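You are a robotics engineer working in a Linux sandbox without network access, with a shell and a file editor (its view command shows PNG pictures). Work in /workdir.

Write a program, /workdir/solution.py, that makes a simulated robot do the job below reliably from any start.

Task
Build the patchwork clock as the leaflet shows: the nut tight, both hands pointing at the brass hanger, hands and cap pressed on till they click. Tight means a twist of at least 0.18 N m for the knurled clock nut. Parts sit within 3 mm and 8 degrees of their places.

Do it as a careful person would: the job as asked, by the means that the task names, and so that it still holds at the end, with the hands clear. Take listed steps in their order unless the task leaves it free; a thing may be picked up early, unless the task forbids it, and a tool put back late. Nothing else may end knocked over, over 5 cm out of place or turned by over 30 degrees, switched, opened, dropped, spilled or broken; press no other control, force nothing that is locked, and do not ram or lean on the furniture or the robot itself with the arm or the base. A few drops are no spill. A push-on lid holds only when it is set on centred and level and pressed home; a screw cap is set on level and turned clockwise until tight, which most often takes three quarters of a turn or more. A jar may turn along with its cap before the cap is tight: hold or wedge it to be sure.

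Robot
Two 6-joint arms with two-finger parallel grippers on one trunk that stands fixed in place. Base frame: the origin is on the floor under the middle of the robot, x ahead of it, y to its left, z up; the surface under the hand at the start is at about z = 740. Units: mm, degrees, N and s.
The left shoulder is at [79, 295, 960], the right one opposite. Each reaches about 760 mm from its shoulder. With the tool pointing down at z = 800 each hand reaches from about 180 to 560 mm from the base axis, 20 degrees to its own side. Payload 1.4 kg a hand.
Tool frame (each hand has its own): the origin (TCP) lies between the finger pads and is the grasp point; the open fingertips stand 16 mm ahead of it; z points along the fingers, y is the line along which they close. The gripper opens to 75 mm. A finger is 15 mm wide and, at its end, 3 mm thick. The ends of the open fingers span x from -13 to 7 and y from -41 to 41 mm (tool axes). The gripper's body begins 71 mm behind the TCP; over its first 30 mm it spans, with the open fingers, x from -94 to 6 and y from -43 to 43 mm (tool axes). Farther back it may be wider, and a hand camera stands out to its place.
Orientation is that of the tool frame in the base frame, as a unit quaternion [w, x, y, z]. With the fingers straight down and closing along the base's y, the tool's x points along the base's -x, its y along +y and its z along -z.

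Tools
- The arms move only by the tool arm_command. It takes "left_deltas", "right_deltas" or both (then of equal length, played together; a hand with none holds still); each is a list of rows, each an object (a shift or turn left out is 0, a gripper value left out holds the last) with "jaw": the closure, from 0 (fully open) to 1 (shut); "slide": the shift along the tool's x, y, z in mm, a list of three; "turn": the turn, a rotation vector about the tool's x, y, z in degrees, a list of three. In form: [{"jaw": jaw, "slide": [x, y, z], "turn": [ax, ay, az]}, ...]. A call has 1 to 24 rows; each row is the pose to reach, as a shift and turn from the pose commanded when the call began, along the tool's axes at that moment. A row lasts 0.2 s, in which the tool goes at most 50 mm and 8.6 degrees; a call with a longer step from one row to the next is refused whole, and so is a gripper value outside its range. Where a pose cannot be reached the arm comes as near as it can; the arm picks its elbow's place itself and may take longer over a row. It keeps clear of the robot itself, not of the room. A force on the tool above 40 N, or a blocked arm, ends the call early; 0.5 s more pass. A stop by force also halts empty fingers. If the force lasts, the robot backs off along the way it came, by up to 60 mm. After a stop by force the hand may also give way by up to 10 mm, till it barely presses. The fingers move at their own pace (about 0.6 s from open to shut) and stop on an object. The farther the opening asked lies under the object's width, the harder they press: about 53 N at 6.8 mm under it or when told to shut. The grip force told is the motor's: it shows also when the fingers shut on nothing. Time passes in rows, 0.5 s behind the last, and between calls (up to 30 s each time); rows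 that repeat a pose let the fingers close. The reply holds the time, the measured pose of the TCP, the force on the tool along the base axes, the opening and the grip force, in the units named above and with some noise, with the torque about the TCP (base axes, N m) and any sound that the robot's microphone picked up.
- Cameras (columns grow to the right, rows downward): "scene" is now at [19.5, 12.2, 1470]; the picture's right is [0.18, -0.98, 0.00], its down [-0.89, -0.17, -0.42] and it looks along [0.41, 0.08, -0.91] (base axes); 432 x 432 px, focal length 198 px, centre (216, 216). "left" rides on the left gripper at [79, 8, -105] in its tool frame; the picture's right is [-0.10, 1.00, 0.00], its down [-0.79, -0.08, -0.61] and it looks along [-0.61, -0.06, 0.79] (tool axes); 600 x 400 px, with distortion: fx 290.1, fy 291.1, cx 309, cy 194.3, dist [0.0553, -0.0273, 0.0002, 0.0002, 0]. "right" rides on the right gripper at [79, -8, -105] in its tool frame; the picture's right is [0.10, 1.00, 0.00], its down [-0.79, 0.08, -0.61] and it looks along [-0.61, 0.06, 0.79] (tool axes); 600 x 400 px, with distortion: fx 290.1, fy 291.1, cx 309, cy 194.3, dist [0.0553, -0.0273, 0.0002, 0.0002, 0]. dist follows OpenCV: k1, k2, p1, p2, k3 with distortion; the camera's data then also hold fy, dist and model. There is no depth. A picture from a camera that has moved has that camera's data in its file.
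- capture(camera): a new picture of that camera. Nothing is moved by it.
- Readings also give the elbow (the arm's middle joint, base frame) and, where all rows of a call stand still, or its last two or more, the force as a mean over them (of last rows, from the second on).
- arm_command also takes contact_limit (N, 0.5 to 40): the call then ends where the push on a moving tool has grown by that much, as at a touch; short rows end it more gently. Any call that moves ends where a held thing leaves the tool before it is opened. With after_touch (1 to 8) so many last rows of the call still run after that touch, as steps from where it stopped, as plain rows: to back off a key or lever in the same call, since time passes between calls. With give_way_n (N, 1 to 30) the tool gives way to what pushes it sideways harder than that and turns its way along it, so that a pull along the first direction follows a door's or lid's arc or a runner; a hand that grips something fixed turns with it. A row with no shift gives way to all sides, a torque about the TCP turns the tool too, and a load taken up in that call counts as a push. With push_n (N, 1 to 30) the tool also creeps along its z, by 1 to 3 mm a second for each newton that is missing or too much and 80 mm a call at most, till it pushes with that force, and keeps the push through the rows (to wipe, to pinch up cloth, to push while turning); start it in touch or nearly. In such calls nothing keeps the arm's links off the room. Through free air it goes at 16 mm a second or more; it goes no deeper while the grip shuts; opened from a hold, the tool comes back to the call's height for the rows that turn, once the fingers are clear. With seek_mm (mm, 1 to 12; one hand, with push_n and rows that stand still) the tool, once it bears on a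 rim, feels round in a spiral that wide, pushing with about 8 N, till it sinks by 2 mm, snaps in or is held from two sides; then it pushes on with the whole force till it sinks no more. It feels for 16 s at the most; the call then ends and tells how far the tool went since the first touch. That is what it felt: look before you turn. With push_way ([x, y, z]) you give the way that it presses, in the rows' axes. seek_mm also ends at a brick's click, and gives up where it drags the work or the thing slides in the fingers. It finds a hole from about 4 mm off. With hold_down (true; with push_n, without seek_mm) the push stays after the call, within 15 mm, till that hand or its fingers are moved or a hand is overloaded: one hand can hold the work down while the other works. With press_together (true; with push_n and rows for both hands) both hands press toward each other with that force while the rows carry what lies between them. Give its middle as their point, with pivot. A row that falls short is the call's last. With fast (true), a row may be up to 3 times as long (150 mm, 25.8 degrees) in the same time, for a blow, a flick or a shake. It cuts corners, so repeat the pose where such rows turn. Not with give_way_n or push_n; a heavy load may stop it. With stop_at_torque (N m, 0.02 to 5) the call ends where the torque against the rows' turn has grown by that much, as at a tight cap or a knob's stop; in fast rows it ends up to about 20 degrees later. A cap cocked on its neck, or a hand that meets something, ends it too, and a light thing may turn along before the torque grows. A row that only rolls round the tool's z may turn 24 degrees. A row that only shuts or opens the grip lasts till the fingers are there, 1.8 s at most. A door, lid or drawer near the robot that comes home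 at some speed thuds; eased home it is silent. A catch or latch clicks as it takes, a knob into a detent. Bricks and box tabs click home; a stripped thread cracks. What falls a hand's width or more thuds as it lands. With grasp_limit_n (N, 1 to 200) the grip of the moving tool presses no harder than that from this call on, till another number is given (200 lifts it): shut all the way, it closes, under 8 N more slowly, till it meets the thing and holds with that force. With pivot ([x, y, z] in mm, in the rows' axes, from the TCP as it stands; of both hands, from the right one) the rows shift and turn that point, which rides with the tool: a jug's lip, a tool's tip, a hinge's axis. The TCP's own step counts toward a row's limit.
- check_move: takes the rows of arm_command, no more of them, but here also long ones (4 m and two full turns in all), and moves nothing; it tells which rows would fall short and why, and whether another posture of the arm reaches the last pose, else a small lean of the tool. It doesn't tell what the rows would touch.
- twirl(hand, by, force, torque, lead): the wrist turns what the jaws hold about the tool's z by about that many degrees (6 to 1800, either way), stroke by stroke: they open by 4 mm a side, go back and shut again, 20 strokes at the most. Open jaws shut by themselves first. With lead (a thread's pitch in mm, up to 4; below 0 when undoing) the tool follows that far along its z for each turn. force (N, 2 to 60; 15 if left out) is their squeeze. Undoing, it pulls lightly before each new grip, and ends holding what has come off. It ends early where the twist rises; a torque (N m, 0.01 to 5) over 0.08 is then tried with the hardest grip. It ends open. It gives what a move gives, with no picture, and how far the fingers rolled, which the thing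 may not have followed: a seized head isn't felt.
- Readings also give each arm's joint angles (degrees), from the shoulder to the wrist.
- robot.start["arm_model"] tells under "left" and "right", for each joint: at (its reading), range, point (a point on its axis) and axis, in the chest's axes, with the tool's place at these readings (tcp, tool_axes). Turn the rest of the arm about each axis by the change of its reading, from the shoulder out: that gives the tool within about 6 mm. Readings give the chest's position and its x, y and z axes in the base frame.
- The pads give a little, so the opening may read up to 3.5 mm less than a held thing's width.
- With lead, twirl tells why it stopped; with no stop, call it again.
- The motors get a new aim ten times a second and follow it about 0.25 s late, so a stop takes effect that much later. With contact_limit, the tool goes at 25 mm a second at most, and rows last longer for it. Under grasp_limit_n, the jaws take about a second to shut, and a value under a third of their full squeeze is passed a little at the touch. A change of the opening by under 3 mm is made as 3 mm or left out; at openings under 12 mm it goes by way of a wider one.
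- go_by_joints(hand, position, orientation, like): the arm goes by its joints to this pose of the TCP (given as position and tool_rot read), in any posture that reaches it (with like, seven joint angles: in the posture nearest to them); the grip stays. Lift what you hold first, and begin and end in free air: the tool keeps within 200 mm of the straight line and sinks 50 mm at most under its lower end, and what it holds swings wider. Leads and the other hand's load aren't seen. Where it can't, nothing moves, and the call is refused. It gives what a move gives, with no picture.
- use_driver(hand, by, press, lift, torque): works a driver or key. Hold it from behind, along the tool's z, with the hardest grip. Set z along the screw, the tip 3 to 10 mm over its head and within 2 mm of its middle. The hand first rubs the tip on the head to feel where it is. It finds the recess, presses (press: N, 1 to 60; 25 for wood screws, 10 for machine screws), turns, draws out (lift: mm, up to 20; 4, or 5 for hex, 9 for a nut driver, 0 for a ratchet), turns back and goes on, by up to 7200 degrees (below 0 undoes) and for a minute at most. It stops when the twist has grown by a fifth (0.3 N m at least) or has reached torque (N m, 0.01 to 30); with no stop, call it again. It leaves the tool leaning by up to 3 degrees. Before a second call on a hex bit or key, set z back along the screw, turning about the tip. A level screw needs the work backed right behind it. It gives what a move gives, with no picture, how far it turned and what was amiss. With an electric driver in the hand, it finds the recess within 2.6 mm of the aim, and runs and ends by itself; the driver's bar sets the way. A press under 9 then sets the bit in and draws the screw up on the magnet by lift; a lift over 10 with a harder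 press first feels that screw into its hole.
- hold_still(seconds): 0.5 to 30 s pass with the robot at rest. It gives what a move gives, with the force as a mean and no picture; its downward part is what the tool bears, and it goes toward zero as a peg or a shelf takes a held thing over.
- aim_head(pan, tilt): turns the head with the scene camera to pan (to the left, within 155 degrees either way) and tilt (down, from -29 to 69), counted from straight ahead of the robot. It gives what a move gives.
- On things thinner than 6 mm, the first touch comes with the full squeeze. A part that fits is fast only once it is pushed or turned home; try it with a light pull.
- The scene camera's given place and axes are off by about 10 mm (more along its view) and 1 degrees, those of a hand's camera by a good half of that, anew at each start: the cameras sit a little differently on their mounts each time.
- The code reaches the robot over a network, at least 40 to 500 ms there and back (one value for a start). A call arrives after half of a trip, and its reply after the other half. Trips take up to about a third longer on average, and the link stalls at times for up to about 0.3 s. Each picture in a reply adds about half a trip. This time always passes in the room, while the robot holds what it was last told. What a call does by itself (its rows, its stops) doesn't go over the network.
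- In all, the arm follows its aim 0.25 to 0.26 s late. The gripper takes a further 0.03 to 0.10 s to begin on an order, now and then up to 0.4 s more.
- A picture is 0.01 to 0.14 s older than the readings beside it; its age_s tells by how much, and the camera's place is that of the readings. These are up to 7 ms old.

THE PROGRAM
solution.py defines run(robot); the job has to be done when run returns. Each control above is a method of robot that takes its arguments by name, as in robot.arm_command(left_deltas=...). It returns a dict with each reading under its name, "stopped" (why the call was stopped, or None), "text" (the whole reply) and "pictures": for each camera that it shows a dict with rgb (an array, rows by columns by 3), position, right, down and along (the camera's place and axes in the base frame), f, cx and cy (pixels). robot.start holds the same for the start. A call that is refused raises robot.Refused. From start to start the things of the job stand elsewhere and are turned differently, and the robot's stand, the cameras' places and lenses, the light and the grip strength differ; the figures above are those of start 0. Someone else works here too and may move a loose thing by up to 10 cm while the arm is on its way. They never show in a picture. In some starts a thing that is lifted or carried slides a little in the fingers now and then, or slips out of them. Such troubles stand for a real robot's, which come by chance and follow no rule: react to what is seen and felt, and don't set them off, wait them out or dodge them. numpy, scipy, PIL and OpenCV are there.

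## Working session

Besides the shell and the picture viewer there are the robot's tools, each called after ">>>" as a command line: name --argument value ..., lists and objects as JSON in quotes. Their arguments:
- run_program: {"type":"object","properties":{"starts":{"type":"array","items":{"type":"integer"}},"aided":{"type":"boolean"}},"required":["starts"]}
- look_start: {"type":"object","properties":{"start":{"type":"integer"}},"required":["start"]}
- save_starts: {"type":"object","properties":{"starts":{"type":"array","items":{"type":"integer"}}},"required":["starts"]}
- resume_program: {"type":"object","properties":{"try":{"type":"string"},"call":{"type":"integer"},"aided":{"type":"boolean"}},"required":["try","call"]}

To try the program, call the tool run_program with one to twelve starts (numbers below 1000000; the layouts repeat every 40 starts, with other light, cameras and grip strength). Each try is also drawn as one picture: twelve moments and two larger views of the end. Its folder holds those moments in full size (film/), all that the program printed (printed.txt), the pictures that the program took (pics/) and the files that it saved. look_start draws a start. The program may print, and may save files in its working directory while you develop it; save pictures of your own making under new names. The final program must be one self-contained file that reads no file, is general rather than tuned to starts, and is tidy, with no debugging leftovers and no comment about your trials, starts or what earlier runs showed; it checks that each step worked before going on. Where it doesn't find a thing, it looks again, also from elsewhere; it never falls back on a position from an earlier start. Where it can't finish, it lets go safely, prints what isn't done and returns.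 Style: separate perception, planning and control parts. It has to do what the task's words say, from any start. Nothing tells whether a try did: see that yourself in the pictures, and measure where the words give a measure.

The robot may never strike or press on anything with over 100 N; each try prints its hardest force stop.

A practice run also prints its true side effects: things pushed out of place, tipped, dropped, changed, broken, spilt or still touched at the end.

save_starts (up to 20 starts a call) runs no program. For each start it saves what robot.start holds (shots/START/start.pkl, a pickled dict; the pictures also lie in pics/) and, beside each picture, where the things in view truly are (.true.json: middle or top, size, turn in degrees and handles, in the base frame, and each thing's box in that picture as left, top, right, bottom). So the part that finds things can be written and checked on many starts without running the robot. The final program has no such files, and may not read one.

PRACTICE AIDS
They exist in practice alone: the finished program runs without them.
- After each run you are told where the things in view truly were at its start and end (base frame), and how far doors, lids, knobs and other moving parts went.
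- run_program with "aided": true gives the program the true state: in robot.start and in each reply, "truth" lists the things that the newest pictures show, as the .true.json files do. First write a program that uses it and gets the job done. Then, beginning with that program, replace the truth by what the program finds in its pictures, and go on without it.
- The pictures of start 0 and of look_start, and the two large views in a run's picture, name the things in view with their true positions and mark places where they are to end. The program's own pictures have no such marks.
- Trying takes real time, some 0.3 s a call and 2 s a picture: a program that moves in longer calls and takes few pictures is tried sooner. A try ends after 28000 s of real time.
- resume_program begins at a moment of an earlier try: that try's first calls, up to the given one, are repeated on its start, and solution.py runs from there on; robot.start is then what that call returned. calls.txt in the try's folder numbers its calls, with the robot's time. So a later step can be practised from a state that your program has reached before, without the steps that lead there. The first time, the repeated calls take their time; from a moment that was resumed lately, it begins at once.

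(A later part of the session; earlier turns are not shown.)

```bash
            raise Trouble("the plate is not where it was")
        scene.plate = fit.pose

    def observe(self, near=True):
        """One picture for both the held part and the plate."""
        view = self.hold.arm.look()
        self.hold.measure(view)
        self.sight_plate(view, near)
        return view

    # ---------------------------------------------------------------- taking up and setting down

    def pick(self, part, stance):
        arm, grip, kind = stance.arm, stance.grip, part.kind
        on_part = part.pose.inverse() @ stance.tool
        self.use(arm)
        self.travel(arm, stance.tool.raised(HOVER), grip.opening)
        pose = self.sight_part(arm, part)
        arm.line((pose @ on_part).raised(kind.height + 4), 7)
        fit = fit_part(arm.look(), kind, pose, [3, 3, 2, 0.3, 0.3, 0.1 if kind.is_round else 3], (), (8, 4, 2))
        if fit.agreement < 0.45:
            raise Trouble(f"the {kind.name} has moved")
        pose = fit.pose
        tool = pose @ on_part
        arm.line(tool.raised(3), 3)
        arm.aim(FINGERTIP, tool(FINGERTIP), 0.7, None if kind.is_round else bearing(tool.R[:, 1]))
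        arm.sink(FINGERTIP, tool(FINGERTIP)[2] + (0.3 if kind.is_petal else -5))
        while kind.is_petal and arm.tool(FINGERTIP)[2] > tool(FINGERTIP)[2] + 1:
            arm.sink(FINGERTIP, tool(FINGERTIP)[2] + 0.5)
        arm.squeeze(20 if kind.is_petal or kind is MEDALLION else 200)
        if not grip.span - (5 if grip.exact else 22) < arm.opening < grip.span + (2 if grip.exact else 12):
            raise Trouble(f"the fingers missed the {kind.name}")
        held = arm.tool.inverse() @ pose
        if not kind.is_petal:
            tips = min(arm.tool(finger)[:, 2].min() for finger in finger_points(PAD_OUTLINE, arm.opening))
            held = arm.tool.inverse() @ Pose([*pose.p[:2], tips], pose.R)
        held.p[1] = on_part.inverse().p[1]
        self.scene.loose.remove(part)
        self.hold = Hold(arm, part, grip, held, 1.0 if kind.is_petal else 0.25)
        self.hold.measure(arm.look())
        self.hold.expected = self.hold.pose
        arm.rise(24, 1)

    def release(self, gap=8.0):
        hold, self.hold = self.hold, None
        hold.arm.relax()
        hold.arm.open(hold.width + gap)
        hold.arm.rise(HOVER)

    def set_down(self, pose):
        hold, arm = self.hold, self.hold.arm
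        self.travel(arm, hold.tool_for(pose.raised(24)))
        hold.measure(arm.look())
        arm.line(hold.tool_for(pose.raised(3)))
        arm.sink(hold.pose.p, TABLE_HEIGHT - 5)
        hold.part.pose = level_pose([*hold.where.p[:2], TABLE_HEIGHT], hold.where.yaw)
        self.scene.loose.append(hold.part)
        self.release(12)

    # ---------------------------------------------------------------- fitting parts

    def enter(self, seat, point, tolerance, depth, tries):
        """Lands a point of the held part on its place in the seat, until it sinks in by the depth."""
        hold, arm, scene = self.hold, self.hold.arm, self.scene
        for attempt in range(tries):
            offset = tolerance * 1.6 * np.sqrt(attempt // 2) * rot_z(137.5 * attempt)[:, 0]
            for _ in range(5):
                self.observe()
                goal = (scene.plate @ seat).shifted(offset)
                tool = hold.tool_for(goal)
                gap = hold.where(point)[2] - goal(point)[2]
                if not 0.6 < gap < 5 or flat_distance(hold.where(point), goal(point)) > 6:
                    arm.line(tool.raised(2.8), 2)
                turn = None if hold.kind.is_round else bearing(tool.R[:, 1])
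                if arm.aim(hold.pose(point), goal(point), tolerance, turn) < 1.5 * tolerance and gap > 0.6:
                    break
            mouth = goal(point)[2]
            for beyond in (2.5, 2.5):
                arm.sink(hold.pose(point), mouth - beyond)
                if hold.where(point)[2] < mouth - depth:
                    return
            arm.rise(4)
        raise Trouble(f"the {hold.kind.name} does not go in")

    def fit_petal(self, seat, stance):
        hold, arm, scene = self.hold, self.hold.arm, self.scene
        held_seat = scene.level_plate.inverse() @ stance.pose
        self.travel(arm, hold.tool_for(stance.pose.raised(HOVER - 10)))
        self.observe(near=False)
        slot = np.array([-6.8 if held_seat.tilt > 1 else 3.7, 0, 0])
        mouth = held_seat.raised(RIB_HEIGHT - held_seat(slot)[2])
        neighbours = [other for kind, other in scene.built if flat_distance(other.p, seat.p) < 30]
        if neighbours:
            aside = sum(seat.p - other.p for other in neighbours) / 22 + 2 * seat.R[:, 0]
            for height in (10, 3):
                pose = scene.plate @ mouth.shifted(aside).raised(height)
                arm.line(hold.tool_for(pose), 5 if height > 5 else 1.5)
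                if height > 5:
                    self.observe()
                    pose = scene.plate @ mouth.shifted(aside)
                    arm.aim(hold.pose.p, [*pose.p[:2], hold.where.p[2]], 0.5, bearing(hold.tool_for(pose).R[:, 1]))
        else:
            arm.line(hold.tool_for(scene.plate @ mouth.raised(3)))
        self.enter(mouth, slot, 0.25, 1.3, 6)
        arm.line(arm.tool.raised(-(scene.plate.inverse() @ hold.where)(slot)[2] - 2), 1.5, 1)
        self.release(6)
        view = arm.look()
        scene.built.append((hold.kind, seat))
        self.sight_plate(view, near=True)
        if not self.is_seated(view, hold.kind, seat):
            scene.built.pop()
            raise Trouble(f"the {hold.kind.name} does not sit on its rib")

    def is_seated(self, view, kind, seat):
        scene = self.scene
        pose = scene.plate @ seat
        nearer = [solid for other, place in scene.built for solid in other.at(scene.plate @ place)
                  if np.linalg.norm(scene.plate(place.p) - view.camera.p) < np.linalg.norm(pose.p - view.camera.p) - 1]
        fit = fit_part(view, kind, pose, [1.5, 1.5, 3, 4, 4, 3], nearer, (8, 4, 2))
        off = pose.inverse() @ fit.pose
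        return fit.agreement > 0.5 and np.linalg.norm(off.p) < 2.2 and off.tilt < 4

    def mount(self, kind, seats):
        """Brings parts of a kind to their seats, trying again where something goes wrong."""
        scene = self.scene
        for _ in range(6 * len(seats)):
            free = [seat for seat in seats if all(seat is not taken for _, taken in scene.built)]
            if not free:
                return
            plan = plan_carry(scene, self.arms, [part for part in scene.loose if part.kind is kind], free)
            self.pick(plan.part, plan.start)
            if plan.seat is None:
                self.set_down(plan.end.pose)
            else:
                self.fit_petal(plan.seat, plan.end)
        raise Trouble(f"the {kind.name} is not in place")

    def steps(self):
        yield "looking over the table", self.take_stock
        for hour, kind in enumerate(PETALS):
            yield f"the {kind.name}s", lambda: self.mount(kind, PETAL_SEATS[hour::6])


def run(robot):
    builder = Builder(robot)
    for name, step in builder.steps():
        step()
E
python - <<'E'
p='/workdir/src/c_perception.py';s=open(p).read()
s=s.replace('''        self.raw = picture["rgb"]
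''','''        self.picture, self.raw = picture, picture["rgb"]
''')
s=s.replace('''

def calibrate(arms''','''

def gather_sightings(views, kinds, plate, behind):
    """Kinds and poses of the parts that the pictures show on the table, the surest first."""
    groups = []
    for view in views:
        def wanted(point):
            return (np.linalg.norm(point - view.camera.p) < 620 and point[0] < 850 and abs(point[1]) < 720
                    and flat_distance(point, plate.p) > PLATE_RADIUS - 10)
        for kind in kinds:
            for fit in find_parts(view, kind, TABLE_HEIGHT, wanted, behind):
                weight = (fit.agreement * fit.visible) ** 2 * 300 / np.linalg.norm(fit.pose.p - view.camera.p)
                group = next((g for g in groups if g[0] is kind and flat_distance(g[1][0][1].p, fit.pose.p) < 18), None)
                if group is None:
                    groups.append((kind, [(weight, fit.pose)]))
                else:
                    group[1].append((weight, fit.pose))
    groups.sort(key=lambda group: -sum(weight for weight, _ in group[1]))
    best = [(kind, max(seen, key=lambda s: s[0])[1]) for kind, seen in groups]
    return [(kind, level_pose([*pose.p[:2], TABLE_HEIGHT], pose.yaw)) for kind, pose in best]


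def calibrate(arms''')
open(p,'w').write(s)
E
cat > t7.py <<'E'
from dev import *
import time
from reach import things,plate
class R: pass
def mkb(n):
    r=R();r.start=pickle.load(open(f'shots/{n}/start.pkl','rb'));b=Builder(r);return b
def fill(b,n):
    b.scene.plate=plate(n);KN={k.name:k for k in KINDS}
    for t in things(n):
        nm=t['name'].replace(' fabric','').replace('centre ','').replace('knurled clock ','').replace('short ','').replace('long ','')
        if nm in KN:
            k=KN[nm];p=level_pose([*t['centre'][:2],740],t['yaw']+90)
            if k.is_hand: p=p@Pose([-(k.radius-9)/2,0,0])
            b.scene.loose.append(Part(k,p))
    sc=b.scene;sc.spread=np.float32([part.pose.p[:2] for part in sc.loose] + list(sc.plate(PLATE_DISC)[:, :2]))
if __name__=='__main__':
  b=mkb(7);cov=np.zeros((100,200))
  for arm in b.arms:
    targets = [(x, 420) for x in (220, 350, 490, 660)] + [(x, 120) for x in (660, 490, 350, 220)]
    for x,y in targets:
        P=view_poses(b.scene,arm,np.array([x,-arm.kin.sign*y,740.]),max(340,x-200),860)
        print(arm.side,x,y,len(P),P and P[0][0].p,P and P[0][1])
        if P:
            v=View(b.arms[0].robot.start['pictures']['left'],P[0][1],P[0][0],arm.mount,75,arm.white)
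            X=np.stack(np.meshgrid(np.arange(900,100,-8),np.arange(800,-800,-8),[740.],indexing='ij'),-1)[:,:,0];uv=v.project(X)
            cov+=v.inside(uv,15)&~v.covered(v.hidden(grow=15),uv)&(np.linalg.norm(X-v.camera.p,axis=2)<520)
  for i in range(0,100,5): print(900-8*i,''.join(str(int(min(c,9))) for c in cov[i,::4]))
  for n in range(20):
    b=mkb(n);fill(b,n);out=[];t=time.time()
    for h,k in enumerate(PETALS):
        seats=PETAL_SEATS[h::6]
        for it in range(6):
            if not seats: break
            p=plan_carry(b.scene,b.arms,[q for q in b.scene.loose if q.kind is k],seats)
            if p is None: out.append('FAIL%s'%k.colour);break
            if p.seat is None: p.part.pose=p.end.pose;out.append('(%s%d)'%(p.start.arm.side[0],p.start.grip.lean))
            else:
                b.scene.loose.remove(p.part);b.scene.built.append((k,p.seat));seats=[s for s in seats if s is not p.seat];out.append('%s%d%s'%(p.end.arm.side[0],p.end.grip.lean,'!%d'%round(p.end.pose.tilt) if p.end.pose.tilt>1 else ''))
    print(n,' '.join(out),'%.0fs'%(time.time()-t))
E
python t7.py
```

```text
left 220 420 28 [228.43 417.59 958.22] [35.43  4.51 17.44 78.04 -0.25 -1.42]
left 350 420 89 [322.48 401.05 955.83] [21.25 11.8   7.03 71.17  0.   -1.23]
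left 490 420 73 [424.79 394.54 946.87] [14.57 23.77 -7.64 63.87  0.18 -1.01]
left 660 420 35 [438.64 368.6  988.88] [10.13  6.65  7.85 45.51  0.59 -1.02]
left 660 120 37 [416.09  97.45 971.48] [-39.44  18.39  -1.23  49.77  27.8  -11.55]
left 490 120 81 [423.05 140.45 946.87] [-23.69  28.49 -14.53  66.04   0.17  -0.96]
left 350 120 92 [318.55 131.29 955.83] [-32.96  17.85  -0.64  72.79   0.    -1.14]
left 220 120 32 [218.3  111.4  958.22] [-49.62  13.31   7.21  79.48  -0.22  -1.24]
right 220 420 28 [ 229.08 -416.44  958.9 ] [-35.16   4.46  17.34  78.19   0.3    1.69]
right 350 420 89 [ 322.72 -399.73  956.47] [-21.02  11.73   6.97  71.3    0.     1.46]
right 490 420 73 [ 424.76 -393.18  947.46] [-14.38  23.68  -7.64  63.96  -0.21   1.2 ]
right 660 420 35 [ 438.34 -367.21  989.29] [-9.91  6.53  7.89 45.59 -0.7   1.21]
right 660 120 38 [ 439.51 -177.49  989.29] [18.04  9.71  4.24 46.06 -0.67  1.16]
right 490 120 82 [ 422.18 -139.4   947.46] [ 23.87  28.4  -14.53  66.13  -0.2    1.14]
right 350 120 91 [ 317.62 -130.33  956.47] [33.18 17.79 -0.7  72.92  0.    1.35]
right 220 120 32 [ 217.21 -110.65  958.9 ] [49.86 13.26  7.11 79.62  0.26  1.47]
900 00000000000000000000000000000000000000000000000000
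860 00000000000000000000000000000000000000000000000000
820 00000000000000000000000000000000000000000000000000
780 00000000000000000000000000000000000000000000000000
740 00000000001112121100001100011111122212111000000000
700 00000000122222223343112233422113433334322210000000
660 00000001222222223453332344433333543334322211000000
620 00000111133332334564344556535544655443333311111000
580 00012222223332344555645566644577654443333222222100
540 00122223323333334555555556554666654333333233222210
500 00111111232222125667757666655468765222223331111110
460 00011112233222244577744665564567755422223322111110
420 00112322233322134455554455655455544412233222232210
380 00111222112211133445543456443455543311122222221110
340 01111112222221223344544546454464433221222222111111
300 00011111222222211233444444444443321122222221111110
260 00001111122111111132223444443222311111112211111100
220 01111221011111111012222334332222101111111101221111
180 01111111111111100000222222222221000011111111111111
140 00111111111110000000022322233200000000111111111111
0 r25 l15 l30 (r40) l20 r30 (l35) l20 l30 (l25) l20 l20 l20 l20 l20 2s
1 l20 r20 r20 (l25) r20 r20 r20 r20 l20 l20 (r30) l20 l20 (r35) l20 1s
2 r20 l20 l20 r20 r20 l20 r20 l35 l20 r35 l20 (r25) l20 1s
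3 l30 (r20) l20 l20 (l20) l20 l20 (r20) l20 (r20) l20 l35 l20 l20 l20 (r40) l20 2s
4 l20 l20 l20 r35 l20 (r20) r20 (r35) l20 (l25) l20 l20 l30 l30 r35 1s
5 l20 r20 r20 (l35) r20 r20 l35 l20 (r40) r20 l20 (r20) l20 l30 r35 1sTraceback (most recent call last):
  File "/workdir/t7.py", line 34, in <module>
    p=plan_carry(b.scene,b.arms,[q for q in b.scene.loose if q.kind is k],seats)
  File "SRC", line 958, in plan_carry
IndexError: list index out of range
```

```bash
cd /workdir && ls -la . src runs && wc -l src/*.py && cat src/a_geometry.py src/b_shapes.py
```

```text
.:
total 164
drwxr-xr-x  8 agent agent  4096 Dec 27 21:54 .
drwxr-xr-x 22 root  root   4096 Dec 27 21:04 ..
-rw-r--r--  1 agent agent   642 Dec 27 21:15 an1.py
-rw-r--r--  1 agent agent  1333 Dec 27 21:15 an2.py
-rw-r--r--  1 agent agent  1799 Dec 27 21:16 an3.py
-rw-r--r--  1 agent agent  1233 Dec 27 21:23 an4.py
-rw-r--r--  1 agent agent   769 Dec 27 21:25 an5.py
-rw-r--r--  1 agent agent  1590 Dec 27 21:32 an6.py
-rw-r--r--  1 agent agent  1509 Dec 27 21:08 base0.py
-rw-r--r--  1 agent agent  4108 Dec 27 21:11 base1.py
-rw-r--r--  1 agent agent  2384 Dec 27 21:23 cal0.py
-rw-r--r--  1 agent agent  4494 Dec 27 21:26 ctl0.py
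-rw-r--r--  1 agent agent   929 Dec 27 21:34 dev.py
-rw-r--r--  1 agent agent  1653 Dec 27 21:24 fing0.py
-rw-r--r--  1 agent agent  2840 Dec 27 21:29 fing1.py
-rw-r--r--  1 agent agent  3629 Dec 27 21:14 fitplate.py
-rw-r--r--  1 agent agent  1292 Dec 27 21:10 kin0.py
-rw-r--r--  1 agent agent   589 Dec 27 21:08 mont.py
drwxr-xr-x  2 agent agent  4096 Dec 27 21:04 pics
-rw-r--r--  1 agent agent   548 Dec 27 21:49 probe.py
-rw-r--r--  1 agent agent  1757 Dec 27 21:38 reach.py
drwxr-xr-x 11 agent agent  4096 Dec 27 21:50 runs
-rw-r--r--  1 agent agent  3333 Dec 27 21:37 shapefit.py
drwxr-xr-x 22 agent agent  4096 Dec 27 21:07 shots
-rw-r--r--  1 agent agent 12107 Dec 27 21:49 solution.py
drwxr-xr-x  2 agent agent  4096 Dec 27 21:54 src
drwxr-xr-x  3 agent agent  4096 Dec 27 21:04 start0
-rw-r--r--  1 agent agent  1277 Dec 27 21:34 t1.py
-rw-r--r--  1 agent agent  1101 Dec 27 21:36 t2.py
-rw-r--r--  1 agent agent   403 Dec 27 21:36 t3.py
-rw-r--r--  1 agent agent  1644 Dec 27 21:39 t4.py
-rw-r--r--  1 agent agent  1099 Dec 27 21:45 t5.py
-rw-r--r--  1 agent agent  1362 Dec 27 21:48 t6.py
-rw-r--r--  1 agent agent  2271 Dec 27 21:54 t7.py
drwxr-xr-x  2 agent agent  4096 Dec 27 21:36 tmp
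-rw-r--r--  1 agent agent   254 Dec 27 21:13 util.py
-rw-r--r--  1 agent agent  2310 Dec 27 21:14 vis0.py

runs:
total 44
drwxr-xr-x 11 agent agent 4096 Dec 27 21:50 .
drwxr-xr-x  8 agent agent 4096 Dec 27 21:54 ..
drwxr-xr-x  3 agent agent 4096 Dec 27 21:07 002_start1
drwxr-xr-x  4 agent agent 4096 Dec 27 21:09 003_start0
drwxr-xr-x  4 agent agent 4096 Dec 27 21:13 004_start1
drwxr-xr-x  4 agent agent 4096 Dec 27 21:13 004_start7
drwxr-xr-x  4 agent agent 4096 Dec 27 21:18 005_start7
drwxr-xr-x  4 agent agent 4096 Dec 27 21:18 006_start7
drwxr-xr-x  4 agent agent 4096 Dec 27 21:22 007_start7
drwxr-xr-x  4 agent agent 4096 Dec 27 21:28 008_start7
drwxr-xr-x  4 agent agent 4096 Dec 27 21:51 009_start7

src:
total 92
drwxr-xr-x 2 agent agent  4096 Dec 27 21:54 .
drwxr-xr-x 8 agent agent  4096 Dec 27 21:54 ..
-rw-r--r-- 1 agent agent  7047 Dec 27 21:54 a_geometry.py
-rw-r--r-- 1 agent agent  4790 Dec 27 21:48 b_shapes.py
-rw-r--r-- 1 agent agent 23145 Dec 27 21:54 c_perception.py
-rw-r--r-- 1 agent agent 13980 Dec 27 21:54 d_planning.py
-rw-r--r-- 1 agent agent  9406 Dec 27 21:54 e_control.py
-rw-r--r-- 1 agent agent 15008 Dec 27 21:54 f_task.py
  192 src/a_geometry.py
  100 src/b_shapes.py
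  448 src/c_perception.py
  285 src/d_planning.py
  181 src/e_control.py
  304 src/f_task.py
 1510 total
import cv2
import numpy as np
from scipy.optimize import least_squares

# ======================================================================== geometry

UP = np.array([0.0, 0.0, 1.0])
TOOL_DOWN = np.diag([-1.0, 1.0, -1.0])


def rot_x(deg):
    c, s = np.cos(np.radians(deg)), np.sin(np.radians(deg))
    return np.array([[1, 0, 0], [0, c, -s], [0, s, c]])


def rot_y(deg):
    c, s = np.cos(np.radians(deg)), np.sin(np.radians(deg))
    return np.array([[c, 0, s], [0, 1, 0], [-s, 0, c]])


def rot_z(deg):
    c, s = np.cos(np.radians(deg)), np.sin(np.radians(deg))
    return np.array([[c, -s, 0], [s, c, 0], [0, 0, 1]])


def from_rotvec(deg):
    return cv2.Rodrigues(np.radians(np.asarray(deg, float)))[0]


def to_rotvec(R):
    axis = np.array([R[2, 1] - R[1, 2], R[0, 2] - R[2, 0], R[1, 0] - R[0, 1]]) / 2
    sine, cosine = np.linalg.norm(axis), (np.trace(R) - 1) / 2
    if sine < 1e-4 and cosine < 0:
        return np.degrees(cv2.Rodrigues(R)[0].ravel())
    return axis * np.degrees(np.arctan2(sine, cosine)) / max(sine, 1e-12)


def from_quaternion(quat):
    w, *v = np.asarray(quat, float) / np.linalg.norm(quat)
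    K = np.array([[0, -v[2], v[1]], [v[2], 0, -v[0]], [-v[1], v[0], 0]])
    return np.eye(3) + 2 * w * K + 2 * K @ K


def to_quaternion(R):
    turn = np.radians(to_rotvec(R))
    angle = np.linalg.norm(turn)
    return [float(np.cos(angle / 2)), *map(float, turn * np.sin(angle / 2) / max(angle, 1e-12))]


def nearest_rotation(M):
    u, _, v = np.linalg.svd(M)
    return u @ v


def wrap(deg):
    return (deg + 180.0) % 360.0 - 180.0


def bearing(v):
    return float(np.degrees(np.arctan2(v[1], v[0])))


def flat_distance(a, b):
    return float(np.hypot(a[0] - b[0], a[1] - b[1]))


class Pose:
    """A rigid frame: origin p (mm) and axes R (columns) in its parent frame."""

    def __init__(self, p=(0, 0, 0), R=None):
        self.p = np.array(p, float)
        self.R = np.eye(3) if R is None else R

    def __matmul__(self, other):
        return Pose(self.p + self.R @ other.p, self.R @ other.R)

    def __call__(self, points):
        return np.asarray(points, float) @ self.R.T + self.p

    def inverse(self):
        return Pose(-self.R.T @ self.p, self.R.T)

    def shifted(self, offset):
        return Pose(self.p + offset, self.R)

    def raised(self, height):
        return self.shifted(UP * height)

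    def nudged(self, step):
        """Shifted by step[:3] and turned about its own origin by step[3:], in the parent's axes."""
        return Pose(self.p + step[:3], from_rotvec(step[3:]) @ self.R)

    def step_to(self, other):
        return np.r_[other.p - self.p, to_rotvec(other.R @ self.R.T)]

    @property
    def yaw(self):
        return bearing(self.R[:, 0])

    @property
    def tilt(self):
        return float(np.degrees(np.arccos(np.clip(self.R[2, 2], -1, 1))))


def level_pose(p, yaw):
    return Pose(p, rot_z(yaw))


class Kinematics:
    """Closed-form kinematics of one arm. Joints: base, shoulder, elbow, wrist pitch, wrist yaw, roll."""

    SHOULDER_OUT = 20.0
    UPPER_ARM = 264.0
    FOREARM = np.array([245.0, 0.0, 60.0])
    WRIST = 74.0
    HAND = np.array([166.3, 0.0, -44.0])
    FLANGE_TO_TOOL = np.array([[0.0, 0, 1], [0, 1, 0], [-1, 0, 0]])

    def __init__(self, side):
        self.sign = 1 if side == "right" else -1
        self.base = np.array([60.0, -300.0 * self.sign, 960.0])
        self.low = np.array([-148.0, -88, -68, -88, -88, -118])
        self.high = np.array([148.0, 118, 85, 88, 88, 118])
        self.offsets = np.zeros(6)      # true joint angles less the readings

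    def joints_from_reading(self, angles):
        s = self.sign
        return np.array([s * angles[0], angles[1], angles[3] - 90, angles[4], s * (90 - angles[5]), s * angles[6]])

    def reading_from_joints(self, q):
        s = self.sign
        return [float(v) for v in (s * q[0], q[1], 0, q[2] + 90, q[3], 90 - s * q[4], s * q[5])]

    def chain(self, q):
        """The tool's pose, and a point and the direction of each joint's axis."""
        R1 = rot_z(q[0])
        R2 = R1 @ rot_y(q[1])
        R3 = R2 @ rot_y(q[2])
        R4 = R3 @ rot_y(q[3])
        R5 = R4 @ rot_z(q[4])
        R6 = R5 @ rot_x(q[5])
        shoulder = self.base + R1[:, 0] * self.SHOULDER_OUT
        elbow = shoulder + R2[:, 2] * self.UPPER_ARM
        pitch = elbow + R3 @ self.FOREARM
        wrist = pitch + R4[:, 0] * self.WRIST
        points = np.array([self.base, shoulder, elbow, pitch, wrist, wrist])
        axes = np.array([UP, R1[:, 1], R1[:, 1], R1[:, 1], R4[:, 2], R5[:, 0]])
        return Pose(wrist + R6 @ self.HAND, R6 @ self.FLANGE_TO_TOOL), points, axes

    def forward(self, q):
        return self.chain(q)[0]

    def jacobian(self, q, point=None):
        """Shift of a point on the tool (mm) and turn of the tool (degrees) for each degree of each joint."""
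        tool, points, axes = self.chain(q)
        point = tool.p if point is None else point
        return np.vstack([np.cross(axes, point - points).T * np.pi / 180, axes.T])

    def inverse(self, tool):
        """The joints for a pose, whatever their ranges; the arm is stretched out toward a pose beyond its reach."""
        flange = tool.R @ self.FLANGE_TO_TOOL.T
        wrist = tool.p - flange @ self.HAND - self.base
        q1 = bearing(wrist)
        M = rot_z(-q1) @ flange
        pitch = np.arctan2(-M[2, 0], M[0, 0])
        x = np.hypot(wrist[0], wrist[1]) - self.SHOULDER_OUT - self.WRIST * np.cos(pitch)
        z = wrist[2] + self.WRIST * np.sin(pitch)
        a, b = self.UPPER_ARM, np.hypot(*self.FOREARM[::2])
        span = min(max(np.hypot(x, z), 40), a + b - 0.1)
        q2 = np.arctan2(x, z) - np.arccos((a * a + span * span - b * b) / (2 * a * span))
        q3 = np.pi - np.arccos((a * a + b * b - span * span) / (2 * a * b)) - np.arctan2(*self.FOREARM[::2])
        q5, q6 = np.arcsin(min(max(M[1, 0], -1), 1)), np.arctan2(-M[1, 2], M[1, 1])
        return np.r_[q1, np.degrees([q2, q3, pitch - q2 - q3, q5, q6])]

    def margin(self, q):
        """Degrees left to the nearest end of a joint's range."""
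        return float(min((q - self.offsets - self.low).min(), (self.high + self.offsets - q).min()))

    def nearest(self, tool, point):
        """Joints for a pose; where it is out of reach, the tool leans so that the point on it keeps its place."""
        q, low, high = self.inverse(tool), self.low + self.offsets + 3, self.high + self.offsets - 3
        if self.margin(q) >= 3:
            return q
        q, weight = np.clip(q, low, high), np.array([1, 1, 1, 0.15, 0.15, 0.15])
        for _ in range(15):
            now = self.forward(q)
            error = np.r_[tool(point) - now(point), to_rotvec(tool.R @ now.R.T)] * weight
            J = self.jacobian(q, now(point)) * weight[:, None]
            pull = J.T @ error
            J[:, ((q <= low) & (pull < 0)) | ((q >= high) & (pull > 0))] = 0
            q = np.clip(q + np.clip(np.linalg.solve(J.T @ J + 0.01 * np.eye(6), J.T @ error), -8, 8), low, high)
        return q


# ======================================================================== the kit and the gripper


def prism(outline, bottom, top):
    outline = np.asarray(outline, float)
    return np.vstack([np.c_[outline, np.full(len(outline), float(z))] for z in (bottom, top)])


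def mirrored(half):
    return list(half) + [(x, -y) for x, y in reversed(half) if y]


def circle(radius, corners=24):
    a = np.arange(corners) * 2 * np.pi / corners
    return radius * np.c_[np.cos(a), np.sin(a)]


def cylinder(radius, bottom, top, corners=24):
    return prism(circle(radius, corners), bottom, top)


class Kind:
    """A sort of part, as convex solids. Its frame lies in its underside, x toward a wide end or a point."""

    def __init__(self, name, colour, solids, hole=0.0, count=1):
        self.name, self.colour, self.solids, self.hole, self.count = name, colour, solids, hole, count
        points = np.vstack(solids)
        self.height = float(points[:, 2].max())
        self.radius = float(np.hypot(points[:, 0], points[:, 1]).max())
        self.is_petal, self.is_hand = name.endswith("petal"), name.endswith("hand")
        self.is_round = not (self.is_petal or self.is_hand)

    def at(self, pose):
        return [pose(solid) for solid in self.solids]


PETAL_OUTLINE = np.array(mirrored([(-29.2, 5.75), (18.55, 18.5), (23.2, 16.75), (27.0, 11.6), (29.2, 3.8)]))
PETAL_BODY = np.vstack([prism(PETAL_OUTLINE, 0, 10.5), prism(0.4 * PETAL_OUTLINE, 11.5, 12)])
PETAL_COLOURS = ("red", "yellow", "green", "blue", "purple", "pink")
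PETALS = [Kind(colour + " petal", colour, [PETAL_BODY], count=2) for colour in PETAL_COLOURS]
HUB = cylinder(9.0, 0, 6.2)
MEDALLION = Kind("medallion", "cream", [cylinder(28.0, 0, 8, 36)], hole=5.3)
NUT = Kind("nut", "brass", [cylinder(12.6, 0, 8)], hole=5.2)
HOUR_HAND = Kind("hour hand", "black", [HUB, prism(mirrored([(7, 3.05), (35, 6), (50, 0)]), 0.6, 2)])
MINUTE_HAND = Kind("minute hand", "black", [HUB, prism(mirrored([(7, 3.0), (53.3, 4), (76, 0)]), 0.6, 2)])
CAP = Kind("cap", "orange", [np.vstack([cylinder(7.3, 0, 8), cylinder(3.6, 9.2, 9.5, 12)])])
KINDS = [*PETALS, MEDALLION, NUT, HOUR_HAND, MINUTE_HAND, CAP]

# The plate's frame lies in its face, at the shaft, with x toward the hanger.
TABLE_HEIGHT = 740.0
FACE_HEIGHT = TABLE_HEIGHT + 22.6
PLATE_RADIUS = 94.0
PLATE_DISC = cylinder(PLATE_RADIUS, -7.5, 0, 96)
HANGER = prism(mirrored([(90, 11), (113, 11), (118.5, 9.5), (122.5, 5.5), (124, 0)]), -5, -2)
RIB_HEIGHT = 5.3
RIBS = [prism(mirrored([(47.5, 2), (67, 2)]), 0, RIB_HEIGHT) @ rot_z(-30 * hour).T for hour in range(12)]
PETAL_SEATS = [level_pose(rot_z(-30 * hour)[:, 0] * 53.5, -30 * hour) for hour in range(12)]
SLEEVE = cylinder(4.9, 0, 27, 16)
SHAFT = [SLEEVE, cylinder(3.25, 27, 36.5, 12), cylinder(2.25, 36.5, 45.5, 8), cylinder(1.2, 45.5, 51.5, 8)]
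SHAFT_HEIGHT = 51.5

# One finger in tool axes, y counted from its pad: the edges that the hand camera sees, and its bulk.
FINGER_EDGES = np.array([[5.64, 17.05, -34.5], [5.61, 12.05, -22.5], [5.45, 7.67, -11.6], [5.44, 2.73, 15.86],
                         [4.54, 0.34, 16.03], [-5.62, 0.28, 15.94], [-18.41, 0.25, 1.66], [-28.4, 0.92, -9.5],
                         [-49.51, 2.18, -34.5]])
FINGER_SOLIDS = [np.array([[5.5, 0, 16], [5.5, 2.8, 16], [-5.6, 0, 16], [-5.6, 2.8, 16],
                           [5.5, 0, -11.6], [5.5, 7.7, -11.6], [-30, 0, -11.6], [-30, 7.7, -11.6]]),
                 np.array([[5.5, 0, -11.6], [5.5, 7.7, -11.6], [-30, 0, -11.6], [-30, 7.7, -11.6],
                           [6, 0, -72], [6, 34, -62], [6, 34, -72], [-82, 0, -72], [-82, 24, -72]])]
PAD_OUTLINE = np.array([[5.5, 0, -11.6], [5.5, 0, 16], [-5.6, 0, 16], [-30, 0, -11.6]])
PALM = prism(mirrored([(-94, 48), (10, 48)]), -100, -63)
CAMERA_BODY = np.array([[x, y, z] for y in (-30, 30) for x, z in ((62, -118), (96, -92), (110, -110), (76, -136))])
FINGERTIP = np.array([0.0, 0.0, 16.0])
FULL_OPENING = 75.0


def finger_points(points, opening):
    """The given points of a finger, for both fingers, in tool axes."""
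    return [(points + [0, opening / 2, 0]) * [1, side, 1] for side in (-1, 1)]


def gripper_solids(opening):
    return [PALM] + [solid for piece in FINGER_SOLIDS for solid in finger_points(piece, opening)]


def filled(solid, steps):
    """Points on the straight lines between all corners of a convex solid."""
    a, b = np.triu_indices(len(solid), 1)
    points = np.linspace(solid[a], solid[b], steps).reshape(-1, 3)
    return np.unique(np.round(points / 1.5), axis=0) * 1.5


FINGER_CLOUD = np.vstack([FINGER_SOLIDS[0], filled(FINGER_SOLIDS[0], 7), filled(FINGER_SOLIDS[1], 7)])
BODY_CLOUD = np.vstack([filled(PALM, 5), filled(CAMERA_BODY, 4)])


def gripper_cloud(opening):
    return np.vstack([BODY_CLOUD, *finger_points(FINGER_CLOUD, opening)])
```

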